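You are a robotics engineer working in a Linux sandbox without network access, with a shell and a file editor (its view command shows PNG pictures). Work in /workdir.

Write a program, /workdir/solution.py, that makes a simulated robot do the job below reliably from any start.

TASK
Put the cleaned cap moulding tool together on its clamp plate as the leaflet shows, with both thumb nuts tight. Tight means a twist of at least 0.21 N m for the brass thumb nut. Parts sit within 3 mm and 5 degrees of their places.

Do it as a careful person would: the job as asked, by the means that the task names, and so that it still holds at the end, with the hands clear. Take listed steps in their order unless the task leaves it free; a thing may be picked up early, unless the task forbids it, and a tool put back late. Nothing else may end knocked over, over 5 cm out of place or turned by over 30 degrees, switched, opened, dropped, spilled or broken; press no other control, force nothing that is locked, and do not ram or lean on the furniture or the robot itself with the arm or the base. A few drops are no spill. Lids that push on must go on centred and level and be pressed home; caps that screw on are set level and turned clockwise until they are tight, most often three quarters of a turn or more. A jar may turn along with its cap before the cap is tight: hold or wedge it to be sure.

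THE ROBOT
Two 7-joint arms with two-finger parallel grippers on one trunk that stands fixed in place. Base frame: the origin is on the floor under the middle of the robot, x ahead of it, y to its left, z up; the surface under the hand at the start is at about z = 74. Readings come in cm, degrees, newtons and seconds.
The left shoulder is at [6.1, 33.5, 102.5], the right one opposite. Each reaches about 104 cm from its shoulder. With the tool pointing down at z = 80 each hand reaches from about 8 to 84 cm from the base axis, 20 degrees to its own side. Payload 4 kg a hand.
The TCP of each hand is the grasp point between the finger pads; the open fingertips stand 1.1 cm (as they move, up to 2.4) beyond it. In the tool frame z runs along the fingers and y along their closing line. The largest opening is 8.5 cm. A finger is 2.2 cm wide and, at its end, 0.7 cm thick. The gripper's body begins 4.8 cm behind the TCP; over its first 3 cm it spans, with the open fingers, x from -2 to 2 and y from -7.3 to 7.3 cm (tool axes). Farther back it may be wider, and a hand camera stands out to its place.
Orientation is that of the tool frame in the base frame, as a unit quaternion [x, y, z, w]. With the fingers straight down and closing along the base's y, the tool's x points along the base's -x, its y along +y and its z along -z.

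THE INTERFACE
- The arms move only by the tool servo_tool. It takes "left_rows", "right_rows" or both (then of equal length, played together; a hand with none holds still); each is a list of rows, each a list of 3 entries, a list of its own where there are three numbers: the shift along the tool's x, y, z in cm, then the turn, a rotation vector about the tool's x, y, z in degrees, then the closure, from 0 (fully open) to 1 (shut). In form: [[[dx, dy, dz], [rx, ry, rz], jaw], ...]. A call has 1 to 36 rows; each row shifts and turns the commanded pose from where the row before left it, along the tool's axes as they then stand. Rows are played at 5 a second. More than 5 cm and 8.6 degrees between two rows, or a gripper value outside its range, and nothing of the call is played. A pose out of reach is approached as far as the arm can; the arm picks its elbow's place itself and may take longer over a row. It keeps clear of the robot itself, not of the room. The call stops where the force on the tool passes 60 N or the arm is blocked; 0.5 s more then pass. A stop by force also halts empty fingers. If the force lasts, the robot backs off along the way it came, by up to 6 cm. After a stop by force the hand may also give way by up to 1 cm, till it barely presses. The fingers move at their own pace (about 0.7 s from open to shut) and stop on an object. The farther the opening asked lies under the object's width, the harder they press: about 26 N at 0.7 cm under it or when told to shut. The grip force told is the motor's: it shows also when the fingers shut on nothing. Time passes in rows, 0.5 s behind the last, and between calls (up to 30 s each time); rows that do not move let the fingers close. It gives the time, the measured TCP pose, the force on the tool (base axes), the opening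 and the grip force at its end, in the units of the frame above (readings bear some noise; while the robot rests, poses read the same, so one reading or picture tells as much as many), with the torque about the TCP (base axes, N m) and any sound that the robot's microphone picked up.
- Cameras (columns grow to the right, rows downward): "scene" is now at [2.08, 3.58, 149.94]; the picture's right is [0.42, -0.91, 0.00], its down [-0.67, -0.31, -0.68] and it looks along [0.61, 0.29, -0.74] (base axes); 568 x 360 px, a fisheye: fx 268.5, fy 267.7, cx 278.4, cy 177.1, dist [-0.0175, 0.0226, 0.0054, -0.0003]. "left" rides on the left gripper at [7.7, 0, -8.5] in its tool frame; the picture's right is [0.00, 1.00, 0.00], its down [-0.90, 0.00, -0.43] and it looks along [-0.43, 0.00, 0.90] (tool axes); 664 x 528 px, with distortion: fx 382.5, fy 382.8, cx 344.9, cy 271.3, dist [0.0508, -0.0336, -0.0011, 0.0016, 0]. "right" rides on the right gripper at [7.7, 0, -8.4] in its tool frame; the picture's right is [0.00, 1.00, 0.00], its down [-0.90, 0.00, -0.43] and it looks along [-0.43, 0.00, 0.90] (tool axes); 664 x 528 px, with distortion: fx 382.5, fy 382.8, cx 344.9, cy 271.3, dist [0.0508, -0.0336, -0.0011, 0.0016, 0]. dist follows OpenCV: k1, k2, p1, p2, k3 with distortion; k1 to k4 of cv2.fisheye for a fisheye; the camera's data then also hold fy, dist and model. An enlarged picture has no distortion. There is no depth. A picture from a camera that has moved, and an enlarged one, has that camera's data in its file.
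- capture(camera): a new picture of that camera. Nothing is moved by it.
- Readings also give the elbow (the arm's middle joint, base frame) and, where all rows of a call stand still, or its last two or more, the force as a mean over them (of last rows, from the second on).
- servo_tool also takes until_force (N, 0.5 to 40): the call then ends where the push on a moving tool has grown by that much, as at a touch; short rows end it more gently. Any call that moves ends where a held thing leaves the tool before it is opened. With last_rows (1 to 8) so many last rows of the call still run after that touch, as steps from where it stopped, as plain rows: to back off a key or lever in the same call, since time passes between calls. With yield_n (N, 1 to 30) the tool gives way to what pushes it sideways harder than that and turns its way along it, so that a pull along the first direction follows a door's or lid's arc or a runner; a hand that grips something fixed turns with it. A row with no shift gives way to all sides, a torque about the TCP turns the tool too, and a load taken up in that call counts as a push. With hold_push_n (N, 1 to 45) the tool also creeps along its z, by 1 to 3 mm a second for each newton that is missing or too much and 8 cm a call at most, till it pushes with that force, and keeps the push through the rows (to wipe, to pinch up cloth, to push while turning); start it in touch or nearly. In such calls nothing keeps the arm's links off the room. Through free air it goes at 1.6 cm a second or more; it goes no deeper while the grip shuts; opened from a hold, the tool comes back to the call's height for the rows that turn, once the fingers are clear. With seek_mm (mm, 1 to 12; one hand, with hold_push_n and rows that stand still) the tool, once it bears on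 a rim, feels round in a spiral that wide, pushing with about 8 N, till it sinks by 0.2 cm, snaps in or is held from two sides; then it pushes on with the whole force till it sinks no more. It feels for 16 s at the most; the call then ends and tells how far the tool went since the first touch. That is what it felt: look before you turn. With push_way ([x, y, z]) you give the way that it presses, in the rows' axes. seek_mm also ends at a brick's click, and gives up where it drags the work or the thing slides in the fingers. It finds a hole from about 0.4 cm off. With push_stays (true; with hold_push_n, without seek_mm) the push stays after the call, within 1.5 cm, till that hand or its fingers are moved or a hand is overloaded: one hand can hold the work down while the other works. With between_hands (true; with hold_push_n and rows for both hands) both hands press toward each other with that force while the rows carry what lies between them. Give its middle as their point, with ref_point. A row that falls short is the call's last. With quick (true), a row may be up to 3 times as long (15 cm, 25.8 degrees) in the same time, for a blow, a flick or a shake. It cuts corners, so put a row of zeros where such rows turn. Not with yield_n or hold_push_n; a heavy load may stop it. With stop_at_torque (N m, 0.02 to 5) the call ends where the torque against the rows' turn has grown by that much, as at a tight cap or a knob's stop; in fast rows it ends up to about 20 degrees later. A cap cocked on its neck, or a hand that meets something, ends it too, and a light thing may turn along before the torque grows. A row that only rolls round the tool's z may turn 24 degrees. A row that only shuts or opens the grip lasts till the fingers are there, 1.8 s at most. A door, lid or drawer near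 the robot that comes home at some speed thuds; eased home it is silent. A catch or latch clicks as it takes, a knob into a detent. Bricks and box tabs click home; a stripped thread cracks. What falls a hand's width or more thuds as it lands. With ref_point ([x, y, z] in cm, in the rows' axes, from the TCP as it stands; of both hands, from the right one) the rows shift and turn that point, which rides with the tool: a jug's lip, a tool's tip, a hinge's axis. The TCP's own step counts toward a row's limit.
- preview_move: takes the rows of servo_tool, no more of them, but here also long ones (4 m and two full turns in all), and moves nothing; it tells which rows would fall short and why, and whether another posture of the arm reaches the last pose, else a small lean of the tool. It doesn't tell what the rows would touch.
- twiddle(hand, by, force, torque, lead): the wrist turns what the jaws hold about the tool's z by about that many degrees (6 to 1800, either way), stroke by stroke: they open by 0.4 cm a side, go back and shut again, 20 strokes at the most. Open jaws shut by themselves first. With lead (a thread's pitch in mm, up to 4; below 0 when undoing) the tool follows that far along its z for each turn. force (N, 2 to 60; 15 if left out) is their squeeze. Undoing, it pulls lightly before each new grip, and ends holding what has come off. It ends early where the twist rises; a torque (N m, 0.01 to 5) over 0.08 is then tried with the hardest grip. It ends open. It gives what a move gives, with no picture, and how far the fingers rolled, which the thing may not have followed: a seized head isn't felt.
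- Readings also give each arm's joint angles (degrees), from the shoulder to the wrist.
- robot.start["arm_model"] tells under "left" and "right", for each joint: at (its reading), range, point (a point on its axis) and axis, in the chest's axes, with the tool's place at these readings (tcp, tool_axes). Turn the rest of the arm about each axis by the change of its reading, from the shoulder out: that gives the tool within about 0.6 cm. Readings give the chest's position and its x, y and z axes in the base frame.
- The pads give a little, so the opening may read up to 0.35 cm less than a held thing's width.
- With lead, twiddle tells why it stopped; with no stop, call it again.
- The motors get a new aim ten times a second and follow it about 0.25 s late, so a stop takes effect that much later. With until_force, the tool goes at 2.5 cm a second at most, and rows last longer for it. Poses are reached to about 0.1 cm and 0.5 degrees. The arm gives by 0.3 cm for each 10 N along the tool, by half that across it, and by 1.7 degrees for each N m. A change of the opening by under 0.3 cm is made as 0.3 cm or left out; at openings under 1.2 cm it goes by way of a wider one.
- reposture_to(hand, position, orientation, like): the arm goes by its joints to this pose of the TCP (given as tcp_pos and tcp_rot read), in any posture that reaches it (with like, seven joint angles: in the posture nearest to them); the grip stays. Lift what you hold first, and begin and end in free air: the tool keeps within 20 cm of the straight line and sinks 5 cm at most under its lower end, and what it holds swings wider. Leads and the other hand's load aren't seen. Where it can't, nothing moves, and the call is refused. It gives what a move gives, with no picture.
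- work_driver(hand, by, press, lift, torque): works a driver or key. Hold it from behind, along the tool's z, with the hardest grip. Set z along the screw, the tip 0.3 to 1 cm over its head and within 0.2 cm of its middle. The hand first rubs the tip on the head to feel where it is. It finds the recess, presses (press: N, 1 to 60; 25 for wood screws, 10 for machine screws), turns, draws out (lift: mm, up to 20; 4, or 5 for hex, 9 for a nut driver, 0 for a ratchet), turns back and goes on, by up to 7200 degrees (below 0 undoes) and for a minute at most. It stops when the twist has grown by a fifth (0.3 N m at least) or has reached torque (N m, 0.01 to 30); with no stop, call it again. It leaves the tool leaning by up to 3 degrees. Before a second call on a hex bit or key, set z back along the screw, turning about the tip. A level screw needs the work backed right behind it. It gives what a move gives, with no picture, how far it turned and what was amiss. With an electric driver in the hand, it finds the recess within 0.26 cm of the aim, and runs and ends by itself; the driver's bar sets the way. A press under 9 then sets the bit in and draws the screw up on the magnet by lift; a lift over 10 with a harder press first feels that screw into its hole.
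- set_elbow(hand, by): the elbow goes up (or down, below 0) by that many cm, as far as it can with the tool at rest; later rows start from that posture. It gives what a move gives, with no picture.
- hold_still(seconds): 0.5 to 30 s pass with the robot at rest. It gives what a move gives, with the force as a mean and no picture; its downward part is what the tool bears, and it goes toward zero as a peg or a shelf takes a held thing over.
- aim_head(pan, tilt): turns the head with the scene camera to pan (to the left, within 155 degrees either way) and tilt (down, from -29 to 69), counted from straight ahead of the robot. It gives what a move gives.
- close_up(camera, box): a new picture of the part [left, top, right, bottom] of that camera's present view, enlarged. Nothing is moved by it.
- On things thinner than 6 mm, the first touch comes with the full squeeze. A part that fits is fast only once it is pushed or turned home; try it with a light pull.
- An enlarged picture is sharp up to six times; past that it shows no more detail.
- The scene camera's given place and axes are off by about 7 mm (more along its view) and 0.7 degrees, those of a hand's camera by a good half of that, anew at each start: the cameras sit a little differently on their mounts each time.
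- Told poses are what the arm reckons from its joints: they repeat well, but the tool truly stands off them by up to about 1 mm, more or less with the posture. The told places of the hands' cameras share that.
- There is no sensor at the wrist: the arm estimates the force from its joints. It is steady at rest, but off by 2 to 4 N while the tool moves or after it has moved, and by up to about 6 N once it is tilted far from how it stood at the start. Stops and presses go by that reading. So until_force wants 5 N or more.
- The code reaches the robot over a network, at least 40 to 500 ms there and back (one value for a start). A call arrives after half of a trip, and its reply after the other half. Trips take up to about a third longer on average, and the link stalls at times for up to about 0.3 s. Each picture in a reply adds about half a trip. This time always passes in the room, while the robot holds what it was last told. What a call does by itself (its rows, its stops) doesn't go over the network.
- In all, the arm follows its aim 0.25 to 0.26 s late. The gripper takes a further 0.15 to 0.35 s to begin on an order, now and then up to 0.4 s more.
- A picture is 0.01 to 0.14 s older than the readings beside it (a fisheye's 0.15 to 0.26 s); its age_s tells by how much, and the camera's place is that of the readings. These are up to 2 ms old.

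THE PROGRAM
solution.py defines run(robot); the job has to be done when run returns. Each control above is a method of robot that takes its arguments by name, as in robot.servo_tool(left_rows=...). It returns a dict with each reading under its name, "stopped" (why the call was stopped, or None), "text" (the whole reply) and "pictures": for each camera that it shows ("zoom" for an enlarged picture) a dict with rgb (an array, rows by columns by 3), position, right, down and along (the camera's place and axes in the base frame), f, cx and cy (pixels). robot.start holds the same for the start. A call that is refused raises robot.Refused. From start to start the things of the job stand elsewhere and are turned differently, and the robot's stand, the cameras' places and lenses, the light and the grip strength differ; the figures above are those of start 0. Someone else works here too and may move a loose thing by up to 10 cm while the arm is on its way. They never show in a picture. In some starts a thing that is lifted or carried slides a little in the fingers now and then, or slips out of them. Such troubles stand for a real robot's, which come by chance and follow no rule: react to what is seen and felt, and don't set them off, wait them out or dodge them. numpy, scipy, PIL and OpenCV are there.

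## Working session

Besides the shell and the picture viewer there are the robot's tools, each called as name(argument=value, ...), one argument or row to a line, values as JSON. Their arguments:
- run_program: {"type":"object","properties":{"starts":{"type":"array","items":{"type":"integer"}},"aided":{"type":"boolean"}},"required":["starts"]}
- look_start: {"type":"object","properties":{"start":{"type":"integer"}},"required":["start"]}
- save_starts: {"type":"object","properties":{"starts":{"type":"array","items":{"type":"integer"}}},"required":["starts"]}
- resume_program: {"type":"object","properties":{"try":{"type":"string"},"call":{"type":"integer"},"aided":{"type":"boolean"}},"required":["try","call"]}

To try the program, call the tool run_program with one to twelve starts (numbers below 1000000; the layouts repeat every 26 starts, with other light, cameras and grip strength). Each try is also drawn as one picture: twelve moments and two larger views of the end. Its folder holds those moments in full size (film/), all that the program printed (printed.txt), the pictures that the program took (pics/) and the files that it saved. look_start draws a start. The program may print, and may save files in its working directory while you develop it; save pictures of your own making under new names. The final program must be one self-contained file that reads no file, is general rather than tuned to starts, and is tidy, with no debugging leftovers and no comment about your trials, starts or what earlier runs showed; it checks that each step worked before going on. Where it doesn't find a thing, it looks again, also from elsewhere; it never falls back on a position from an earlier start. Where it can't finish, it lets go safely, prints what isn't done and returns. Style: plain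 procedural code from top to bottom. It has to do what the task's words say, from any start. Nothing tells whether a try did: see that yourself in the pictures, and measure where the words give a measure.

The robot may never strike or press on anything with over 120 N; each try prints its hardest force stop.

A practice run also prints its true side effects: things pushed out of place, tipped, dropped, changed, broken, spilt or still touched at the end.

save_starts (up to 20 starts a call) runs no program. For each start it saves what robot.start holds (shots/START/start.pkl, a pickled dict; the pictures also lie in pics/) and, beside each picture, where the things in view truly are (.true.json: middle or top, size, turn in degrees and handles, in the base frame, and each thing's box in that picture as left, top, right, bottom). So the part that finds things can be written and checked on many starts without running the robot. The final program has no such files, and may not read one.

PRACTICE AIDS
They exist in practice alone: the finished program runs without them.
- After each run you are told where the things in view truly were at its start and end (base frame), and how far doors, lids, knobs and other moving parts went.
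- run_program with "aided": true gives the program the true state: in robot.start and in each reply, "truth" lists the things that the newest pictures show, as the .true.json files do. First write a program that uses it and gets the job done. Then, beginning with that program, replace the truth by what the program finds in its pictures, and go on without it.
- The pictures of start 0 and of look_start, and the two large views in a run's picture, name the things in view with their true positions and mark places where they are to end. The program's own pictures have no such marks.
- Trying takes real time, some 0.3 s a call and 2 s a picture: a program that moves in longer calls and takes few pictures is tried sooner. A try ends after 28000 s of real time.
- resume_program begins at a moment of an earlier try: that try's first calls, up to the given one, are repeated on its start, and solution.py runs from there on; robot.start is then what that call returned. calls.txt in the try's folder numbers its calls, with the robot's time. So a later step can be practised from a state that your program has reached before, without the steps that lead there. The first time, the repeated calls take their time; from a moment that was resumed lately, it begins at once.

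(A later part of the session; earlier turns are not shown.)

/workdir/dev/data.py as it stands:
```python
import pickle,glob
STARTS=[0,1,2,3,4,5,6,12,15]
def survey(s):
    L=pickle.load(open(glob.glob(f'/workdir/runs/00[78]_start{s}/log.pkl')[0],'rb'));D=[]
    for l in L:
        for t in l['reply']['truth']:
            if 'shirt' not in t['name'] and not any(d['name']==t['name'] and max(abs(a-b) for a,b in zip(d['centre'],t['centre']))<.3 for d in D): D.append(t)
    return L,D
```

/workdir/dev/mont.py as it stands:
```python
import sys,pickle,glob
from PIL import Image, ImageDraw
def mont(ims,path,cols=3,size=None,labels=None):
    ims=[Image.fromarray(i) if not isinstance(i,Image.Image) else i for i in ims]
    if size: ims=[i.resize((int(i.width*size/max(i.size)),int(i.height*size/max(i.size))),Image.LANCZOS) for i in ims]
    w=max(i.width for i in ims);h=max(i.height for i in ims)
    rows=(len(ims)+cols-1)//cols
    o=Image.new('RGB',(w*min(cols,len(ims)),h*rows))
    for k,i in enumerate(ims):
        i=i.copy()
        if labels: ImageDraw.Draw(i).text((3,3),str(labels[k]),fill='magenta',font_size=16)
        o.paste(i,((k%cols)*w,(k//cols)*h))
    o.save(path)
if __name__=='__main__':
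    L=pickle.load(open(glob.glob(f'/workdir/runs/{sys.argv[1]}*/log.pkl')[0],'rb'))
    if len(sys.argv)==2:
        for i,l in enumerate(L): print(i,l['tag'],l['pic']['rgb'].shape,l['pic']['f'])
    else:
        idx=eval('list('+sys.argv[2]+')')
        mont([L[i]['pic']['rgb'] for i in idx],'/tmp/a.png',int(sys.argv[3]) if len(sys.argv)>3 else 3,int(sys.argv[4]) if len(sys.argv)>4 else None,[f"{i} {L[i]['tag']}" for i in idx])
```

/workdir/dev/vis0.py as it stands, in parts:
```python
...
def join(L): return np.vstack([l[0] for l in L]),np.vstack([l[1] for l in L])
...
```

```bash
cd /workdir; cat src/b_vision.py
```

```text
# ----------------------------------------------------------------- pictures


def make_view(picture, hand, tool, gap):
    """Undistort a picture of a hand's camera and prepare its edges."""
    rgb, f = picture["rgb"], picture["f"]
    centre = np.array([picture["cx"], picture["cy"]])
    if "dist" in picture:
        lens = np.array([[f, 0, centre[0]], [0, picture["fy"], centre[1]], [0, 0, 1]])
        ideal = np.array([[f, 0, centre[0]], [0, f, centre[1]], [0, 0, 1]])
        maps = cv2.initUndistortRectifyMap(lens, np.array(picture["dist"], float), None, ideal,
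                                           rgb.shape[1::-1], cv2.CV_32FC1)
        rgb = cv2.remap(rgb, *maps, cv2.INTER_LINEAR, borderMode=cv2.BORDER_REPLICATE)
    axes = np.array([picture["right"], picture["down"], picture["along"]]).T
    told = pose(picture["position"], Rotation.from_matrix(axes).as_rotvec(degrees=True))
    soft = cv2.GaussianBlur(np.sqrt(rgb.astype(np.float32) / 255), (0, 0), 0.9)
    dx, dy = (cv2.Sobel(soft, cv2.CV_32F, *order, scale=0.125) for order in ((1, 0), (0, 1)))
    power = (dx * dx + dy * dy).sum(2)
    faint = 3 * np.sqrt(np.median(power[:300:3, ::3])) + 0.002
    # Edge directions as doubled angles, so that dark-to-light and light-to-dark agree.
    field = np.dstack([(dx * dx - dy * dy).sum(2), 2 * (dx * dy).sum(2)])
    field /= (power + faint ** 2)[..., None]
    return Record(hand=hand, tool=tool, gap=gap, told=told, f=f, centre=centre, rgb=rgb,
                  soft=soft, field=field.astype(np.float32), faint=faint, labels=None)


def camera_of(view):
    return view.told @ view.hand.mount


def project(view, points):
    local = carry(inverse(camera_of(view)), points)
    return view.centre + view.f * local[..., :2] / np.maximum(local[..., 2:], 0.5)


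def scale_at(view, point):
    """Pixels for each cm at that point."""
    return view.f / np.linalg.norm(point - camera_of(view)[:3, 3])


def in_frame(view, pixels, margin=4):
    return np.all((pixels > margin) & (pixels < np.array(view.rgb.shape[1::-1]) - 1 - margin), -1)


def sample(image, pixels):
    pixels = pixels.astype(np.float32)
    return cv2.remap(image, pixels[..., 0], pixels[..., 1], cv2.INTER_LINEAR)


def tints_of(rgb):
    red, green, blue = np.moveaxis(np.log(rgb.astype(np.float32) + 6), -1, 0)
    return np.stack([red - green, blue - green, green], -1)


def mat_tint(views):
    """The colour of the green mat in these views, which serves as the white balance."""
    tints = np.vstack([tints_of(view.rgb[:300:4, ::4]).reshape(-1, 3) for view in views])
    return np.median(tints[(tints[:, 0] < -0.04) & (tints[:, 1] < 0.04) & (tints[:, 2] > 4)], 0)


def labels_of(view):
    """The nearest tint for each pixel; the hand's own fingers count as unseen."""
    if view.labels is None:
        tints = tints_of(view.soft ** 2 * 255) - view.hand.white
        weights = np.float32([1, 1, 0.15])
        errors = [(((tints - np.float32(tint)) * weights) ** 2).sum(2) for tint in TINTS.values()]
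        view.labels = np.argmin(errors, axis=0).astype(np.uint8)
        for block in hand_blocks(view.gap)[:8] + [(-2, 2, -7.5, 7.5, -6, -4.3)]:
            spans = [(a - 0.2, b + 0.2) for a, b in zip(block[::2], block[1::2])]
            corners = np.stack(np.meshgrid(*spans), -1).reshape(-1, 3)
            pixels = project(view, carry(view.tool, corners)).astype(np.int32)
            cv2.fillConvexPoly(view.labels, cv2.convexHull(pixels), UNSEEN)
    return view.labels


def label_at(view, points):
    pixels = project(view, points)
    inside = in_frame(view, pixels)
    x, y = np.where(inside[..., None], np.round(pixels), 0).astype(int).T
    return np.where(inside, labels_of(view)[y, x].T, UNSEEN)


# ------------------------------------------------- fitting models to pictures


def seen_edges(view, items, blockers):
    """The edge points and tangents of the things, less those that are hidden in this view."""
    eye = camera_of(view)[:3, 3]
    scale = scale_at(view, middle(items[0]))
    spacing = max(0.1, 4 / scale, items[0].shape.radius / 30)
    points, tangents = joined([edges(item, eye, spacing, item.shape.bevel * scale > 4)
                               for item in items])
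    keep = in_frame(view, project(view, points))
    points, tangents = points[keep], tangents[keep]
    if not len(points):
        return points, tangents
    rays = eye - points
    rays /= np.linalg.norm(rays, axis=1)[:, None]
    steps = np.geomspace(0.06, 12, 40)
    probes = (points[:, None] + rays[:, None] * steps[:, None]).reshape(-1, 3)
    hidden = (distances(items + blockers, probes, 0.1) < -0.012).reshape(len(points), -1).any(1)
    return points[~hidden], tangents[~hidden]


def normals_of(view, points, tangents):
    pixels = project(view, points)
    along = project(view, points + 0.01 * tangents) - pixels
    along /= np.linalg.norm(along, axis=1)[:, None] + 1e-9
    return pixels, along[:, ::-1] * (-1, 1)


def pixel_slopes(view, points):
    """How the pixel of each point changes as the point moves: points by 2 by 3."""
    camera = camera_of(view)
    local = carry(inverse(camera), points)
    across = camera[:3, :2].T[None] - (local[:, :2] / local[:, 2:])[..., None] * camera[:3, 2]
    return across * (view.f / local[:, 2])[:, None, None]


def edge_scores(view, points, tangents, shifts):
    """For each shift of the points, the sum of their agreement with the picture's edges."""
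    pixels, normals = normals_of(view, points, tangents)
    doubled = np.c_[normals[:, 0] ** 2 - normals[:, 1] ** 2, 2 * normals[:, 0] * normals[:, 1]]
    tried = pixels + (shifts @ pixel_slopes(view, points).reshape(-1, 3).T).reshape(len(shifts), -1, 2)
    return sample(view.field, tried).reshape(len(shifts), -1) @ doubled.astype(np.float32).ravel()


def edge_offsets(view, points, tangents, reach):
    """For each point, the offset in pixels to the picture's nearest clear edge across it.

    Also gives how that offset changes as the point moves, and whether an edge was found.
    """
    pixels, normals = normals_of(view, points, tangents)
    steps = np.arange(-reach - 2, reach + 3)
    across = pixels[:, None] + normals[:, None] * steps[:, None]
    along = (normals[:, ::-1] * (1, -1))[:, None]
    profile = sum(sample(view.soft, across + step * along) for step in (-1.2, 0, 1.2)) / 3
    slope = np.linalg.norm(profile[:, 2:] - profile[:, :-2], axis=2) / 2
    before, here, after = slope[:, :-2], slope[:, 1:-1], slope[:, 2:]
    nearness = np.exp(-2 * (steps[2:-2] / reach) ** 2)
    merit = np.where((here >= before) & (here > after), here / (here + 2 * view.faint) * nearness, 0)
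    best = np.arange(len(points)), merit.argmax(1)
    bend = np.minimum(before[best] - 2 * here[best] + after[best], -1e-6)
    offsets = steps[2:-2][best[1]] + 0.5 * (before[best] - after[best]) / bend
    found = (merit[best] > 0) & (here[best] > 0.7 * view.faint) & in_frame(view, pixels, reach + 3)
    slopes = np.einsum("ni,nij->nj", normals, pixel_slopes(view, points))
    return np.where(found, offsets, 0), slopes, found


def edge_terms(view, points, tangents, reach):
    """Offsets and slopes of edge_offsets, weighted for a robust least-squares step."""
    offsets, slopes, found = edge_offsets(view, points, tangents, reach)
    noise = 0.3 + 0.006 * scale_at(view, points.mean(0))
    weights = found / (1 + (offsets / max(noise, reach / 4)) ** 2) * min(1, 40 / len(points))
    weights = np.sqrt(weights) / noise
    return offsets * weights, slopes * weights[:, None]


def twist_slopes(slopes, points, centre):
    """Slopes for a shift and for a turn in degrees about the centre."""
    return np.c_[slopes, np.radians(np.cross(points - centre, slopes))]


def twist(values, centre):
    return pose(centre + values[:3], values[3:]) @ pose(-centre)


def quality(views, curves, change):
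    """The mean agreement of the curves, moved by that change, with the pictures' edges."""
    total = sum(edge_scores(view, carry(change, points), tangents @ change[:3, :3].T, np.zeros((1, 3)))[0]
                for view, (points, tangents) in zip(views, curves) if len(points))
    return float(total / (10 + sum(len(points) for points, _ in curves)))


def blockers_in(view, blockers):
    return list(blockers) + finger_things(view.tool, view.gap)


def refine(views, items, slack, blockers=(), reach=0.1):
    """Fit a rigid group of things to the pictures' edges; gives its change of pose and the quality.

    The slack is how far it may plausibly move: along and about x, y and z of the base frame.
    """
    centre, values = middle(items[0]), np.zeros(6)
    stiffness = np.diag(1 / np.array(slack, float) ** 2)
    curves = [seen_edges(view, items, blockers_in(view, blockers)) for view in views]
    for narrowing in (1, 1, 0.7, 0.5, 0.4, 0.3, 0.3):
        change = twist(values, centre)
        matrix, vector = stiffness.copy(), -stiffness @ values
        for view, (points, tangents) in zip(views, curves):
            if len(points) > 5:
                points = carry(change, points)
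                pixels = max(2, round(reach * narrowing * scale_at(view, centre)))
                offsets, slopes = edge_terms(view, points, tangents @ change[:3, :3].T, pixels)
                slopes = twist_slopes(slopes, points, centre + values[:3])
                matrix += slopes.T @ slopes
                vector += slopes.T @ offsets
        values += np.linalg.solve(matrix, vector)
    change = twist(values, centre)
    return change, quality(views, curves, change)


def grid(spans, step):
    """Shifts on a grid that reaches so far along x, y and z."""
    axes = [np.arange(-int(span / step), int(span / step) + 1) * step for span in spans]
    return np.stack(np.meshgrid(*axes), -1).reshape(-1, 3)


def best_shift(views, items, shifts, blockers=()):
    """The shift at which the things agree best with the pictures, and that agreement."""
    scores, count = np.zeros(len(shifts)), 10
    for view in views:
        points, tangents = seen_edges(view, items, list(blockers))
        if view.labels is not None and len(points):
            keep = label_at(view, points) != UNSEEN
            points, tangents = points[keep], tangents[keep]
        if len(points):
            stride = 1 + len(points) // 300
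            scores += stride * edge_scores(view, points[::stride], tangents[::stride], shifts)
            count += len(points)
    return shifts[scores.argmax()], scores.max() / count
```

```bash
cd /workdir; cat src/c_survey.py; cat dev/tv.py dev/t2.py dev/t3.py
```

```text
# --------------------------------------------------- finding things on the bench

MAP_CORNER, MAP_CELL, MAP_SIZE = np.array([28.0, -68.0]), 0.25, (280, 544)
SURE, LIKELY = 0.58, 0.3  # merit of a match
SPACER = 0.8  # the plates wait on spacers of this height
LEAFLET_LEAN = 24


def map_point(cell):
    return MAP_CORNER + MAP_CELL * np.asarray(cell)


def tint_map(views, tint, level, known=()):
    """From above, on a plane at that level: the share of the views that show the tint there.

    What the known things cover of that tint is left out.
    """
    shown, seen = np.zeros((2, *MAP_SIZE[::-1]), np.float32)
    corners = np.float32([(0, 0), (40, 0), (40, 40), (0, 40)])
    outlines = [hull(item) for item in known
                if item.name == "leaflet" or tint in (item.shape.tint, "shade")]
    for view in views:
        labels = labels_of(view).copy()
        for points in outlines:
            points = points[carry(inverse(camera_of(view)), points)[:, 2] > 4]
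            if len(points) > 2:
                polygon = cv2.convexHull(project(view, points).astype(np.int32))
                cv2.fillConvexPoly(labels, polygon, UNSEEN)
                cv2.polylines(labels, [polygon], True, UNSEEN, 7)
        square = np.float32(corners + (camera_of(view)[:2, 3] - MAP_CORNER) / MAP_CELL - 20)
        pixels = np.float32(project(view, np.c_[map_point(square), np.full(4, level)]))
        labels = cv2.warpPerspective(labels, cv2.getPerspectiveTransform(square, pixels), MAP_SIZE,
                                     flags=cv2.INTER_NEAREST | cv2.WARP_INVERSE_MAP, borderValue=UNSEEN)
        shown += labels == LABEL[tint]
        seen += labels != UNSEEN
    return shown / (seen + 0.7)


def patches(views, shape, level, count, known):
    """The places and headings where a patch of the shape's colour and size stands out most."""
    share = tint_map(views, shape.tint, level, known)
    half = shape.half if shape.size else np.full(2, 0.85 * shape.tiers[-1][0])
    inner = np.maximum(2 * np.round(half / MAP_CELL - 0.5) + 1, 3).astype(int)
    outer = inner + 6
    side = int(np.hypot(*MAP_SIZE))
    best, heading = np.full(share.shape, -1, np.float32), np.zeros(share.shape)
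    for angle in np.arange(0, 180, min(5, 40 / half.max())) if shape.size else [0]:
        turn = cv2.getRotationMatrix2D(tuple(np.array(MAP_SIZE) / 2), float(angle), 1)
        turn[:, 2] += (side - np.array(MAP_SIZE)) // 2
        turned = cv2.warpAffine(share, turn, (side, side))
        within, around = (cv2.boxFilter(turned, -1, tuple(size.tolist()), normalize=False)
                          for size in (inner, outer))
        merit = within / inner.prod() - 0.7 * (around - within) / (outer.prod() - inner.prod())
        merit = cv2.warpAffine(merit, turn, MAP_SIZE, flags=cv2.INTER_LINEAR | cv2.WARP_INVERSE_MAP)
        heading[merit > best] = angle
        best = np.maximum(best, merit)
    found = []
    while len(found) < count and best.max() > 0.08:
        row, column = np.unravel_index(best.argmax(), best.shape)
        found.append(pose((*map_point((column, row)), level), (0, 0, heading[row, column])))
        cv2.circle(best, (int(column), int(row)), int(max(6, half.max() / MAP_CELL)), -1, -1)
    return found


def views_of(views, item, count=4):
    """The views that show most of a thing, nearest first."""
    points = hull(item)
    shares = [np.mean(label_at(view, points) != UNSEEN) for view in views]
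    ranked = sorted(zip(shares, views), key=lambda both: -both[0] * scale_at(both[1], middle(item)))
    return [view for share, view in ranked[:count] if share > 0.4]


def tint_share(views, item):
    """How much of the thing's top shows its own colour. A holder's top is the mat's colour."""
    shape = item.shape
    points = grid((*shape.half, shape.height / 2), min(shape.half.min() / 5, 0.3))
    points = carry(item.at, points + UP * shape.height / 2)
    points = points[distance(item, points) < -0.03]
    points = points[points[:, 2] > points[:, 2].max() - 0.35]
    labels = np.concatenate([label_at(view, points) for view in views])
    own = [LABEL[shape.tint]] + [LABEL["mat"]] * (shape.tint == "shade")
    return np.isin(labels, own).sum() / (1 + np.sum(labels != UNSEEN))


def levels_under(job, place, shape):
    """The heights of the surfaces that a part at this place may rest on."""
    levels = [job.table]
    for item in [job.mat] + job.assembly + [part for part in job.loose if part.shape.size]:
        local = np.abs(carry(inverse(item.at), place)[:2]) - item.shape.half
        if item.shape.size and local.max() < shape.half.min() + 0.5:
            if item is job.mat and local.max() < -shape.radius - 0.5:
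                levels = []
            levels.append(item.at[2, 3] + item.shape.height)
    return levels + ([job.table + 1.2 + SPACER] if shape.half[0] > 5 else [])


def stances(shape, upright):
    """The orientations in which to look for a part: the upright ones, or all the others."""
    if shape.size and upright:
        step = 12 / shape.half.max()
        return [spin(angle) for angle in np.arange(-2, 2.1) * step / 2]
    if shape.size:
        tips = [(180, 0, 0)] if shape.half[0] > 5 else [(90, 0, 0), (0, 90, 0)]
        return [spin(angle) @ pose(turn=tip) for tip in tips for angle in range(0, 180, 4)]
    if upright:
        return [np.eye(4)] + ([] if shape.two_way else [pose(turn=(180, 0, 0))])
    leans = (18, 35, 50, 68, 88) + (() if shape.two_way else (104, 130))
    return [spin(angle) @ pose(turn=(0, lean, 0)) for lean in leans for angle in range(0, 360, 15)]


def holders_of(job, item):
    """The holder that a part stands in, as a list of one or none."""
    return [holder for holder in job.around if holder.shape.tint == "shade"
            and np.linalg.norm(holder.at[:3, 3] - item.at[:3, 3]) < 0.7]


def match(job, views, name, patch, upright):
    """The best pose for that part at a patch, with its merit, or None."""
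    shape, tried = SHAPES[name], []
    centred = pose(-UP * shape.height / 2)
    views = views_of(views, thing(name, patch @ pose(-UP * shape.height)))
    if not views:
        return None
    span = 1.0 if upright else 0.8 + shape.radius / 3
    shifts = grid((span, span, 0.15 if upright else 0), 0.12)
    for level in levels_under(job, patch[:3, 3], shape):
        for stance in stances(shape, upright):
            item = thing(name, patch @ stance @ centred)
            item.at = resting(item, level)
            shift, score = best_shift(views, [item] + holders_of(job, item), shifts)
            tried.append((score, thing(name, shifted(item.at, shift))))
    best = None
    for _, item in sorted(tried, key=lambda both: -both[0])[:2 if upright else 6]:
        lean = 0.2 if upright or shape.size else 6
        for _ in range(1 if upright else 2):
            change, score = refine(views, [item] + holders_of(job, item),
                                   (0.3, 0.3, 0.1, lean, lean, 3), reach=0.25)
            item.at = change @ item.at
        item.score, item.share = score, tint_share(views, item)
        item.merit = score * min(1, 0.3 + 1.4 * item.share) * (1.1 if upright else 1)
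        if best is None or item.merit > best.merit:
            best = item
    return best


def find(job, views, name, count, others):
    """Up to so many parts of that name, clear of the other things, the surest first."""
    shape, found = SHAPES[name], []
    level = job.table + 1.1 + shape.height * (0.5 if shape.tint == "shade" else 0.9)
    candidates = [pose((*holder.at[:2, 3], level)) for holder in job.around
                  if (name, holder.name) == ("ejector pin", "pin holder")]
    candidates += [patch for patch in patches(views, shape, level, 3 * count + 8, others)
                   if cv2.pointPolygonTest(job.bench, patch[:2, 3].tolist(), False) > 0]
    for upright in (True, False) if shape.grip else (True,):
        tries = 20 if upright else count + 2
        for patch in candidates:
            sure = [item for item in found if item.merit > SURE]
            spot = carry(patch, [(0, 0, -0.3), (0, 0, -shape.height / 2)])
            if len(sure) < count and tries and distances(others + sure, spot, 1).max() > 0.35:
                tries -= 1
                item = match(job, views, name, patch, upright)
                if item and item.merit > LIKELY and distances(others, hull(item), 1).min() > -0.25:
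                    found = [other for other in found if other.merit > item.merit or apart(item, other)]
                    found += [item] * all(apart(item, other) for other in found)
    return sorted(found, key=lambda item: -item.merit)[:count]


def apart(item, other):
    return np.linalg.norm(middle(item) - middle(other)) > 1.5


def find_bench(views, table):
    """The outline of the table top, as far as it was seen."""
    plain = sum(tint_map(views, tint, table) for tint in ("mat", "wood")) > 0.5
    plain = cv2.morphologyEx(plain.astype(np.uint8), cv2.MORPH_OPEN, np.ones((7, 7)))
    return cv2.convexHull(np.float32(map_point(np.argwhere(plain)[:, ::-1])))


def find_mat(views, table):
    green = tint_map(views, "mat", table + 1.2) + tint_map(views, "shade", table + 1.2) > 0.5
    green = cv2.morphologyEx(green.astype(np.uint8), cv2.MORPH_OPEN, np.ones((3, 3)))
    count, parts, sizes, _ = cv2.connectedComponentsWithStats(green)
    cells = np.argwhere(np.isin(parts, [n for n in range(1, count) if sizes[n, 4] > 400]))
    centre, (a, b), angle = cv2.minAreaRect(np.float32(cells[:, ::-1]))
    return thing("mat", pose((*map_point(centre), table), (0, 0, angle if a > b else angle + 90)))


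def find_leaflet(job, views):
    """The leaflet, from the white strip where it stands behind the mat, as a list of one or none."""
    back = job.mat.at @ spin(0 if job.mat.at[0, 1] > 0 else 180)
    cells = np.moveaxis(np.mgrid[:MAP_SIZE[1], :MAP_SIZE[0]][::-1], 0, -1)
    x, y = np.moveaxis((map_point(cells) - back[:2, 3]) @ back[:2, :2], -1, 0)
    behind = np.abs(y - job.mat.shape.half[1] - 6.5) < 6
    white = behind & (tint_map(views, "steel", job.table) > 0.45)
    white = cv2.morphologyEx(white.astype(np.uint8), cv2.MORPH_CLOSE, np.ones((5, 5)))
    count, parts, sizes, _ = cv2.connectedComponentsWithStats(white)
    merits = [sizes[n, 4] * (abs(x[parts == n].mean()) < 25) for n in range(1, count)]
    if max(merits, default=0) < 500:
        return []
    sheet = parts == 1 + np.argmax(merits)
    foot = np.percentile(y[sheet], 1.5)
    ends = np.percentile(x[sheet & (y < foot + 1.5)], (1, 99))
    return [thing("leaflet", back @ pose((ends.mean(), foot, 0), (-LEAFLET_LEAN, 0, 0)))]


def find_cloth(job, views):
    """Large blue heaps beside the mat, covered by stepped mounds."""
    blue = (tint_map(views, "blue", job.table + 2) > 0.5).astype(np.uint8)
    depth = cv2.distanceTransform(cv2.morphologyEx(blue, cv2.MORPH_CLOSE, np.ones((3, 3))),
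                                  cv2.DIST_L2, 5) * MAP_CELL
    mounds = []
    while len(mounds) < 14 and depth.max() > 2:
        row, column = np.unravel_index(depth.argmax(), depth.shape)
        radius, place = float(depth[row, column]), (*map_point((column, row)), job.table)
        cv2.circle(depth, (int(column), int(row)), int(0.7 * radius / MAP_CELL), 0, -1)
        if distance(job.mat, np.array([place]))[0] > 1:
            tiers = [(radius - inset, 0, top) for inset, top in ((0.3, 2), (1.5, 4.5), (4, 7), (7, 9.5))
                     if radius > inset + 0.4]
            mounds.append(thing("cloth", pose(place), solid("blue", tiers=tiers)))
    return mounds


def align_on_fingers(hand, views):
    """Shift a hand camera's mount so that the fingertips appear where they are."""
    for span, step in ((0.9, 0.075), (0.2, 0.025)):
        shifts, scores = grid((span, span, span), step), 0
        for view in views:
            points, tangents = fingertip_edges(view.gap)
            axes = view.tool[:3, :3]
            scores += edge_scores(view, carry(view.tool, points), tangents @ axes.T, shifts @ axes.T)
        seen = views[0].tool[:3, :3] @ shifts[np.argmax(scores)]
        hand.mount = hand.mount @ pose(-seen @ camera_of(views[0])[:3, :3])


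def calibrate(hands, views, landmarks):
    """Solve together for both cameras' mounts and for the places of the landmarks."""
    size = 6 * (len(hands) + len(landmarks))
    slack = [0.5] * 6 * len(hands) + [2, 2, 2, 0.005, 0.005, 3] * len(landmarks)
    for reach in (8, 7, 6, 5, 4, 3, 3, 2, 2):
        matrix, vector = np.diag(1 / np.array(slack) ** 2), np.zeros(size)
        for view in views:
            points, tangents = fingertip_edges(view.gap)
            curves = [(None, carry(view.tool, points), tangents @ view.tool[:3, :3].T)]
            curves += [(number, *seen_edges(view, [item], blockers_in(view, [])))
                       for number, item in enumerate(landmarks, len(hands))]
            camera, own = camera_of(view), 6 * hands.index(view.hand)
            for number, points, tangents in curves:
                if len(points) < 30:
                    continue
                offsets, slopes = edge_terms(view, points, tangents, reach)
                rows = np.zeros((len(points), size))
                in_base = -twist_slopes(slopes, points, camera[:3, 3])
                rows[:, own:own + 6] = in_base @ np.kron(np.eye(2), camera[:3, :3])
                if number:
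                    centre = middle(landmarks[number - len(hands)])
                    rows[:, 6 * number:6 * number + 6] = twist_slopes(slopes, points, centre)
                matrix += rows.T @ rows
                vector += rows.T @ offsets
        steps = np.linalg.solve(matrix, vector).reshape(-1, 6)
        for hand, step in zip(hands, steps):
            hand.mount = hand.mount @ pose(step[:3], step[3:])
        for item, step in zip(landmarks, steps[len(hands):]):
            item.at = twist(step, middle(item)) @ item.at


"""offline harness for vision"""
import sys,time,pickle
sys.path.insert(0,'/workdir/dev')
src=''.join(open(f'/workdir/src/{n}.py').read() for n in ('a_model','b_vision','c_survey'))
exec(compile(src,'sol','exec'))
from data import *
from mont import mont
np.set_printoptions(suppress=True,precision=2,linewidth=170)
NAME={'brass thumb nut':'thumb nut'}
def tcp(r,h): return pose(r[h+'_tcp_pos'],Rotation.from_quat(r[h+'_tcp_rot']).as_rotvec(degrees=True))
def load(s):
    L,D=survey(s)
    hands={h:Record(name=h,mount=np.eye(4),white=None) for h in('left','right')}
    views=[make_view(l['pic'],hands[l['hand']],tcp(l['last'],l['hand']),l['last'][l['hand']+'_finger_gap']) for l in L]
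    for t in D: t['name']=NAME.get(t['name'],t['name'])
    return hands,views,D
def draw(v,items,blockers=(),s=1,fingers=True):
    im=cv2.resize(v.rgb,None,fx=s,fy=s,interpolation=cv2.INTER_CUBIC)
    for it in items:
        P,_=seen_edges(v,[it],[b for b in list(items)+list(blockers) if b is not it]+(finger_things(v.tool,v.gap) if fingers else []))
        for u in project(v,P): cv2.circle(im,tuple(np.round(((u+.5)*s-.5)*16).astype(int).tolist()),12,(255,0,255),-1,cv2.LINE_AA,4)
    return im
PAL=np.uint8([(90,160,110),(200,160,110),(255,255,255),(30,30,30),(0,0,255),(255,0,0),(200,90,0),(255,255,0),(0,255,0),(128,0,128)])
from tv import *
C=pickle.load(open('cal1.pkl','rb'))
out={}
for s in eval(sys.argv[1]):
    t=time.time();hands,views,D=load(s)
    for h in hands.values():
        own=[v for v in views if v.hand is h];h.white=mat_tint(own);align_on_fingers(h,own)
    job=Record(table=74.,assembly=[],loose=[],around=[],bench=find_bench(views,74.));job.mat=find_mat(views,job.table);t1=time.time()
    marks=[]
    for name in('retainer plate','cavity plate','ejector plate','core plate','clamp plate'):
        marks+=find(job,views,name,1,marks)
    t2=time.time()
    calibrate(list(hands.values()),views,marks);t3=time.time()
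    print(s,'mat',job.mat.at[:3,3],turn_of(job.mat.at)[2].round(2),'t %.1f %.1f %.1f'%(t1-t,t2-t1,t3-t2))
    for m in marks:
        e=[middle(m)-d['centre'] for d in D if d['name']==m.name]
        print('   ',m.name[:8],'%.2f %.2f'%(m.score,m.share),e[0] if e else m.at[:3,3],(turn_of(m.at)[2]-90).round(2),end=';')
    print()
    for n,h in hands.items():
        print('   ',n,h.mount[:3,3],turn_of(h.mount),(h.mount[:3,3]-C[s,n][:3,3],turn_of(h.mount)-turn_of(C[s,n])) if (s,n) in C else '')
    pickle.dump(({n:(h.mount,h.white) for n,h in hands.items()},job,marks),open(f'/tmp/cal{s}.pkl','wb'))
from tv import *
def setup(s):
    hands,views,D=load(s)
    H,job,marks=pickle.load(open(f'/tmp/cal{s}.pkl','rb'))
    for n,h in hands.items(): h.mount,h.white=H[n]
    clamp=marks[-1];job.table=clamp.at[2,3]-1.2;job.mat.at[2,3]=job.table
    job.assembly=[clamp]+[thing(n,clamp.at@pose(p)) for n,p in POSTS];job.loose=marks[:-1]
    job.bench=find_bench(views,job.table);job.around=find_leaflet(job,views)+find_cloth(job,views)
    return hands,views,D,job
if __name__=='__main__':
  for s in eval(sys.argv[1]):
    hands,views,D,job=setup(s)
    print(s,'leaflet',job.around[0].at[:3,3],len(job.around))
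    for name,n in(('riser block',2),('locating ring',1),('cavity insert',2),('thumb nut',2),('stripper ring',2),('return spring',2),('core insert',2),('sprue bush',1),('pin holder',2),('bush holder',1),('ejector pin',2)):
        t=time.time();F=find(job,views,name,n,job.assembly+job.loose+job.around);(job.around if 'holder' in name else job.loose).extend(F)
        o=''
        for m in F:
            T=[d for d in D if d['name']==name];d=min(T,key=lambda d:np.linalg.norm(middle(m)-d['centre'])) if T else None
            e=np.linalg.norm(middle(m)-d['centre']) if d else -1
            o+=' | %.2f %.2f e%.2f'%(m.score,m.share,e)+(' lean %d/%s'%(lean_of(m.at),d and d.get('tilt')) if lean_of(m.at)>2 or(d and d.get('tilt')) else '')+(' at %s'%middle(m).round(1) if e>.2 or e<0 else '')
        if len(F)<n or ' at ' in o or 'lean' in o or min(m.merit for m in F)<.68 or time.time()-t>1: print('   %-14s %.1fs'%(name,time.time()-t),o,'MISSING' if len(F)<n else '')
```

View /workdir/start0/pics/000_scene.png

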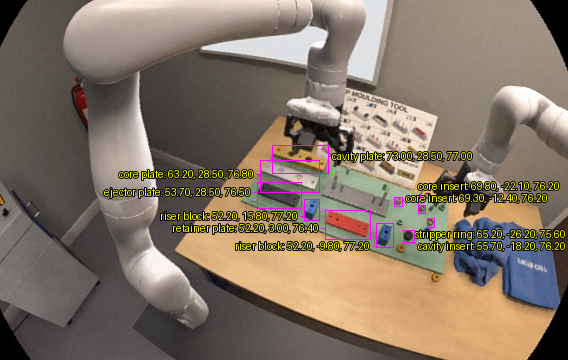

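```bash
cd /workdir; cat dev/lib1.py dev/e4.py dev/data.py dev/mont.py; ls runs; ls runs/008_start1; ls shots | head -30
```

```text
import numpy as np, cv2, pickle
from scipy.spatial.transform import Rotation as Rot
DOWN=np.diag([-1.,1,-1])
def frame(p,R=np.eye(3)):
    T=np.eye(4);T[:3,:3]=R;T[:3,3]=p;return T
def rz(a): return Rot.from_euler('z',a,degrees=True).as_matrix()
def ry(a): return Rot.from_euler('y',a,degrees=True).as_matrix()
def rx(a): return Rot.from_euler('x',a,degrees=True).as_matrix()
def hand_rot(yaw,tilt=0): return rz(yaw)@DOWN@ry(tilt)
def tcp(r,h): return frame(r[h+'_tcp_pos'],Rot.from_quat(r[h+'_tcp_rot']).as_matrix())
class S: trace=[]
def init(robot):
    S.robot=robot;S.last=robot.start;S.cmd={h:tcp(robot.start,h) for h in('left','right')};S.jaw={'left':0.,'right':0.};S.log=[]
    S.yaw={'left':0,'right':0};S.tilt={'left':0,'right':0}
def play(h,Ts,jaw=None,**kw):
    if jaw is not None:S.jaw[h]=jaw
    for i in range(0,len(Ts),36):
        rows=[];A=S.cmd[h]
        for B in Ts[i:i+36]:
            D=np.linalg.inv(A)@B
            rows.append([D[:3,3].tolist(),Rot.from_matrix(D[:3,:3]).as_rotvec(degrees=True).tolist(),S.jaw[h]]);A=B
        r=S.robot.servo_tool(**{h+'_rows':rows},**kw);S.last=r;S.cmd[h]=A
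        if r['stopped']:
            print('STOP',r['stopped']);S.cmd[h]=tcp(r,h);break
    return r
def go(h,p,yaw=None,tilt=None,jaw=None,step=3.,**kw):
    y0,t0=S.yaw[h],S.tilt[h]
    yaw=y0 if yaw is None else yaw;tilt=t0 if tilt is None else tilt
    p0=S.cmd[h][:3,3];p=np.array(p,float)
    n=max(1,int(np.ceil(max(np.linalg.norm(p-p0)/step,np.hypot(yaw-y0,tilt-t0)/7.5))))
    Ts=[frame(p0+(p-p0)*s,hand_rot(y0+(yaw-y0)*s,t0+(tilt-t0)*s)) for s in np.arange(1,n+1)/n]
    S.yaw[h],S.tilt[h]=yaw,tilt
    r=play(h,Ts+[Ts[-1]],jaw,**kw)
    M=tcp(r,h);D=np.linalg.inv(Ts[-1])@M
    if np.linalg.norm(D[:3,3])>.4 or Rot.from_matrix(D[:3,:3]).magnitude()>.02: S.cmd[h]=M
    S.trace.append((h,p,r[h+'_joint angles'],r[h+'_elbow'],(M[:3,3]-p).round(2)))
    return r
def snap(h,tag,box=None):
    r=S.robot.capture(camera=h) if box is None else S.robot.close_up(camera=h,box=[int(b) for b in box])
    p=r['pictures'][h if box is None else 'zoom']
    S.log.append(dict(tag=tag,hand=h,pic=p,reply={k:v for k,v in r.items() if k!='pictures'},last={k:v for k,v in S.last.items() if k not in('pictures','arm_model')}))
    return p
def save(): pickle.dump(S.log,open('log.pkl','wb'));pickle.dump(S.trace,open('trace.pkl','wb'))
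def project(p,X):
    d=np.asarray(X,float)-p['position'];z=d@p['along']
    return np.stack([p['cx']+p['f']*(d@p['right'])/z,p['cy']+p['f']*(d@p['down'])/z],-1)
def zoom_at(h,tag,X,rad):
    T=tcp(S.last,h)
    p=dict(position=T[:3,:3]@[7.7,0,-8.45]+T[:3,3],right=T[:3,1],down=T[:3,:3]@[-.9025,0,-.4308],along=T[:3,:3]@[-.4308,0,.9025],f=382.5,cx=345,cy=271)
    u=project(p,X);s=382.5*rad/((np.array(X)-p['position'])@p['along'])
    if not(0<u[0]<663 and 0<u[1]<527): print('out',tag,u);return
    return snap(h,tag,[max(0,u[0]-s),max(0,u[1]-s),min(663,u[0]+s),min(527,u[1]+s)])
CAM=np.array([7.7,0,-8.45])
def look(h,X,yaw,tilt,d,a=15,jaw=None):
    """a: ray angle from tool z towards -x"""
    R=hand_rot(yaw,tilt)
    p=np.array(X,float)-R@(CAM+d*np.array([-np.sin(np.radians(a)),0,np.cos(np.radians(a))]))
    return go(h,p,yaw,tilt,jaw,step=4)

def run(robot):
    init(robot)
    go('left',[45,45,105],45,0,step=4.5)
    for h,s in(('right',-1),('left',1)):
        R=hand_rot(90*s,15)
        for x,ys in((54,(44,29,14,-1)),(70,(-1,14,29,44))):
            for y in ys:
                go(h,np.array([x,s*y,105.])-R@CAM,90*s,15,step=4.5)
                snap(h,'survey');S.log[-1]['pic']={k:v for k,v in S.log[-1]['pic'].items()}
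        go(h,[45,s*45,103],step=4.5)
        if h=='right': pass
    save()
    robot.aim_head(pan=0,tilt=-29);robot.capture(camera='scene')
import pickle,glob
STARTS=[0,1,2,3,4,5,6,12,15]
def survey(s):
    L=pickle.load(open(glob.glob(f'/workdir/runs/00[78]_start{s}/log.pkl')[0],'rb'));D=[]
    for l in L:
        for t in l['reply']['truth']:
            if 'shirt' not in t['name'] and not any(d['name']==t['name'] and max(abs(a-b) for a,b in zip(d['centre'],t['centre']))<.3 for d in D): D.append(t)
    return L,D
import sys,pickle,glob
from PIL import Image, ImageDraw
def mont(ims,path,cols=3,size=None,labels=None):
    ims=[Image.fromarray(i) if not isinstance(i,Image.Image) else i for i in ims]
    if size: ims=[i.resize((int(i.width*size/max(i.size)),int(i.height*size/max(i.size))),Image.LANCZOS) for i in ims]
    w=max(i.width for i in ims);h=max(i.height for i in ims)
    rows=(len(ims)+cols-1)//cols
    o=Image.new('RGB',(w*min(cols,len(ims)),h*rows))
    for k,i in enumerate(ims):
        i=i.copy()
        if labels: ImageDraw.Draw(i).text((3,3),str(labels[k]),fill='magenta',font_size=16)
        o.paste(i,((k%cols)*w,(k//cols)*h))
    o.save(path)
if __name__=='__main__':
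    L=pickle.load(open(glob.glob(f'/workdir/runs/{sys.argv[1]}*/log.pkl')[0],'rb'))
    if len(sys.argv)==2:
        for i,l in enumerate(L): print(i,l['tag'],l['pic']['rgb'].shape,l['pic']['f'])
    else:
        idx=eval('list('+sys.argv[2]+')')
        mont([L[i]['pic']['rgb'] for i in idx],'/tmp/a.png',int(sys.argv[3]) if len(sys.argv)>3 else 3,int(sys.argv[4]) if len(sys.argv)>4 else None,[f"{i} {L[i]['tag']}" for i in idx])
002_start1
003_start0
004_start0
005_start0
006_start0
006_start1
006_start12
006_start4
006_start5
006_start6
007_start0
008_start1
008_start12
008_start15
008_start2
008_start3
008_start4
008_start5
008_start6
calls.txt
film
film.png
log.pkl
pics
printed.txt
solution.py
trace.pkl
0
1
10
11
12
13
14
15
16
17
18
19
2
3
4
5
6
7
8
9
```

```bash
cd /workdir/dev; python - <<'E'
from data import *
from mont import mont
L,D=survey(3)
mont([L[i]['pic']['rgb'] for i in (1,2,3,5,6,10)],'/tmp/a.png',3,600)
for s in STARTS:
    L,D=survey(s)
    print(s,' '.join('%s(%.0f,%.0f%s)'%(''.join(w[:2] for w in d['name'].split()),d['centre'][0],d['centre'][1],'' if not d.get('tilt') else ',t%d'%d['tilt']) for d in sorted(D,key=lambda d:d['name'])))
print(D[0])
E
```

```text
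0 brthnu(50,-17) brthnu(45,-31) cain(56,-18) cain(82,-34) capl(73,28) clpl(64,3) coin(69,-12) coin(70,-22) copl(63,28) ejpi(74,-20) ejpi(74,-31) ejpl(54,28) lori(60,-25) repl(52,3) resp(71,-26) resp(74,-6) ribl(52,16) ribl(52,-10) spbu(75,9) stri(65,-26) stri(78,-24)
1 brthnu(59,-25) brthnu(69,-31) cain(51,-8) cain(44,-37,t180) capl(73,28) clpl(64,3) coin(70,-15) coin(65,-19) copl(63,28) ejpi(74,-20) ejpi(74,-31) ejpl(54,28) grkibo(62,3) lori(52,-26) motole(89,3) repl(52,3) resp(74,-25) resp(74,-10) ribl(54,17) ribl(51,-18) spbu(58,-1) stri(69,-25) stri(82,-23)
2 brthnu(51,-23) brthnu(73,-39) cain(60,-20) cain(83,-24) capl(73,28) clpl(64,3) coin(60,-12) coin(67,-20) copl(63,28) ejpi(74,-20) ejpi(74,-31) ejpl(54,28) grkibo(62,3) lori(60,-25) repl(52,3) resp(74,-10) resp(74,-25) ribl(56,16) ribl(55,-14) spbu(71,-3) stri(43,-38) stri(70,-25)
3 brthnu(53,-22) brthnu(46,-34,t50) cain(60,-20) cain(69,-30) capl(73,28) clpl(64,3) coin(75,8) coin(69,-20) copl(63,28) ejpi(74,-20) ejpi(74,-31) ejpl(54,28) grkibo(62,3) lori(60,-25) motole(89,5) repl(52,3) resp(66,-16) resp(72,-25) ribl(56,15) ribl(53,-9) spbu(61,-12) stri(67,-25) stri(78,-25,t47)
4 brthnu(59,-20) brthnu(74,-32) cain(66,-26) cain(50,-32) capl(78,28) clpl(69,3) coin(63,-18) coin(72,-24) copl(68,28) ejpi(79,-20) ejpi(79,-31) ejpl(59,28) lori(55,-15) repl(57,3) resp(77,15) resp(77,-24) ribl(59,14) ribl(57,-10) spbu(79,2) stri(58,-25) stri(83,-38)
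5 brthnu(53,-34) cain(60,-30) cain(74,-50) capl(73,18) coin(74,-6) coin(51,-30) copl(63,18) ejpi(74,-30) ejpi(74,-41) ejpl(54,18) lori(60,-35) repl(52,-7) resp(71,-36) resp(74,-16) ribl(52,6) ribl(56,-19) spbu(64,-23) stri(66,-32) stri(44,-42)
6 brthnu(54,-22) brthnu(54,-34) cain(60,-20) cain(79,-30,t3) capl(73,28) clpl(64,3) coin(70,-12) coin(70,-21) copl(63,28) ejpi(74,-20) ejpi(74,-31) ejpl(54,28) grkibo(62,3) lori(52,-14) repl(52,3) resp(74,-25) resp(71,-5) ribl(56,16) ribl(52,-10) spbu(76,-10) stri(61,-26) stri(68,-35,t49)
12 brthnu(51,-16) brthnu(73,-32) cain(73,-21) cain(44,-25) capl(73,34) clpl(64,8) coin(55,-10) coin(74,-4) copl(63,34) ejpi(74,-15) ejpi(74,-26) ejpl(54,34) grkibo(62,8) lori(62,-14) motole(89,2) repl(52,8) resp(74,11) resp(66,-20) ribl(50,20) ribl(52,-5) spbu(75,-12) stri(68,-15) stri(78,-26,t49)
15 brthnu(54,-26) brthnu(69,-31) cain(53,-20) cain(43,-35,t180) capl(73,28) clpl(64,3) coin(75,3) coin(67,-20) copl(63,28) ejpi(74,-31) ejpi(74,-20) ejpl(54,28) lori(62,-19) repl(52,3) resp(68,-14) resp(55,-7) ribl(52,16) ribl(55,-12) spbu(71,-8) stri(81,-38) stri(69,-25)
{'name': 'ejector plate', 'centre': [53.7, 28.5, 76.5], 'size': [14.4, 5.0, 1.0], 'yaw': -90.0, 'tilt': 0, 'foot_top_z': [76.0, 77.0]}
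```

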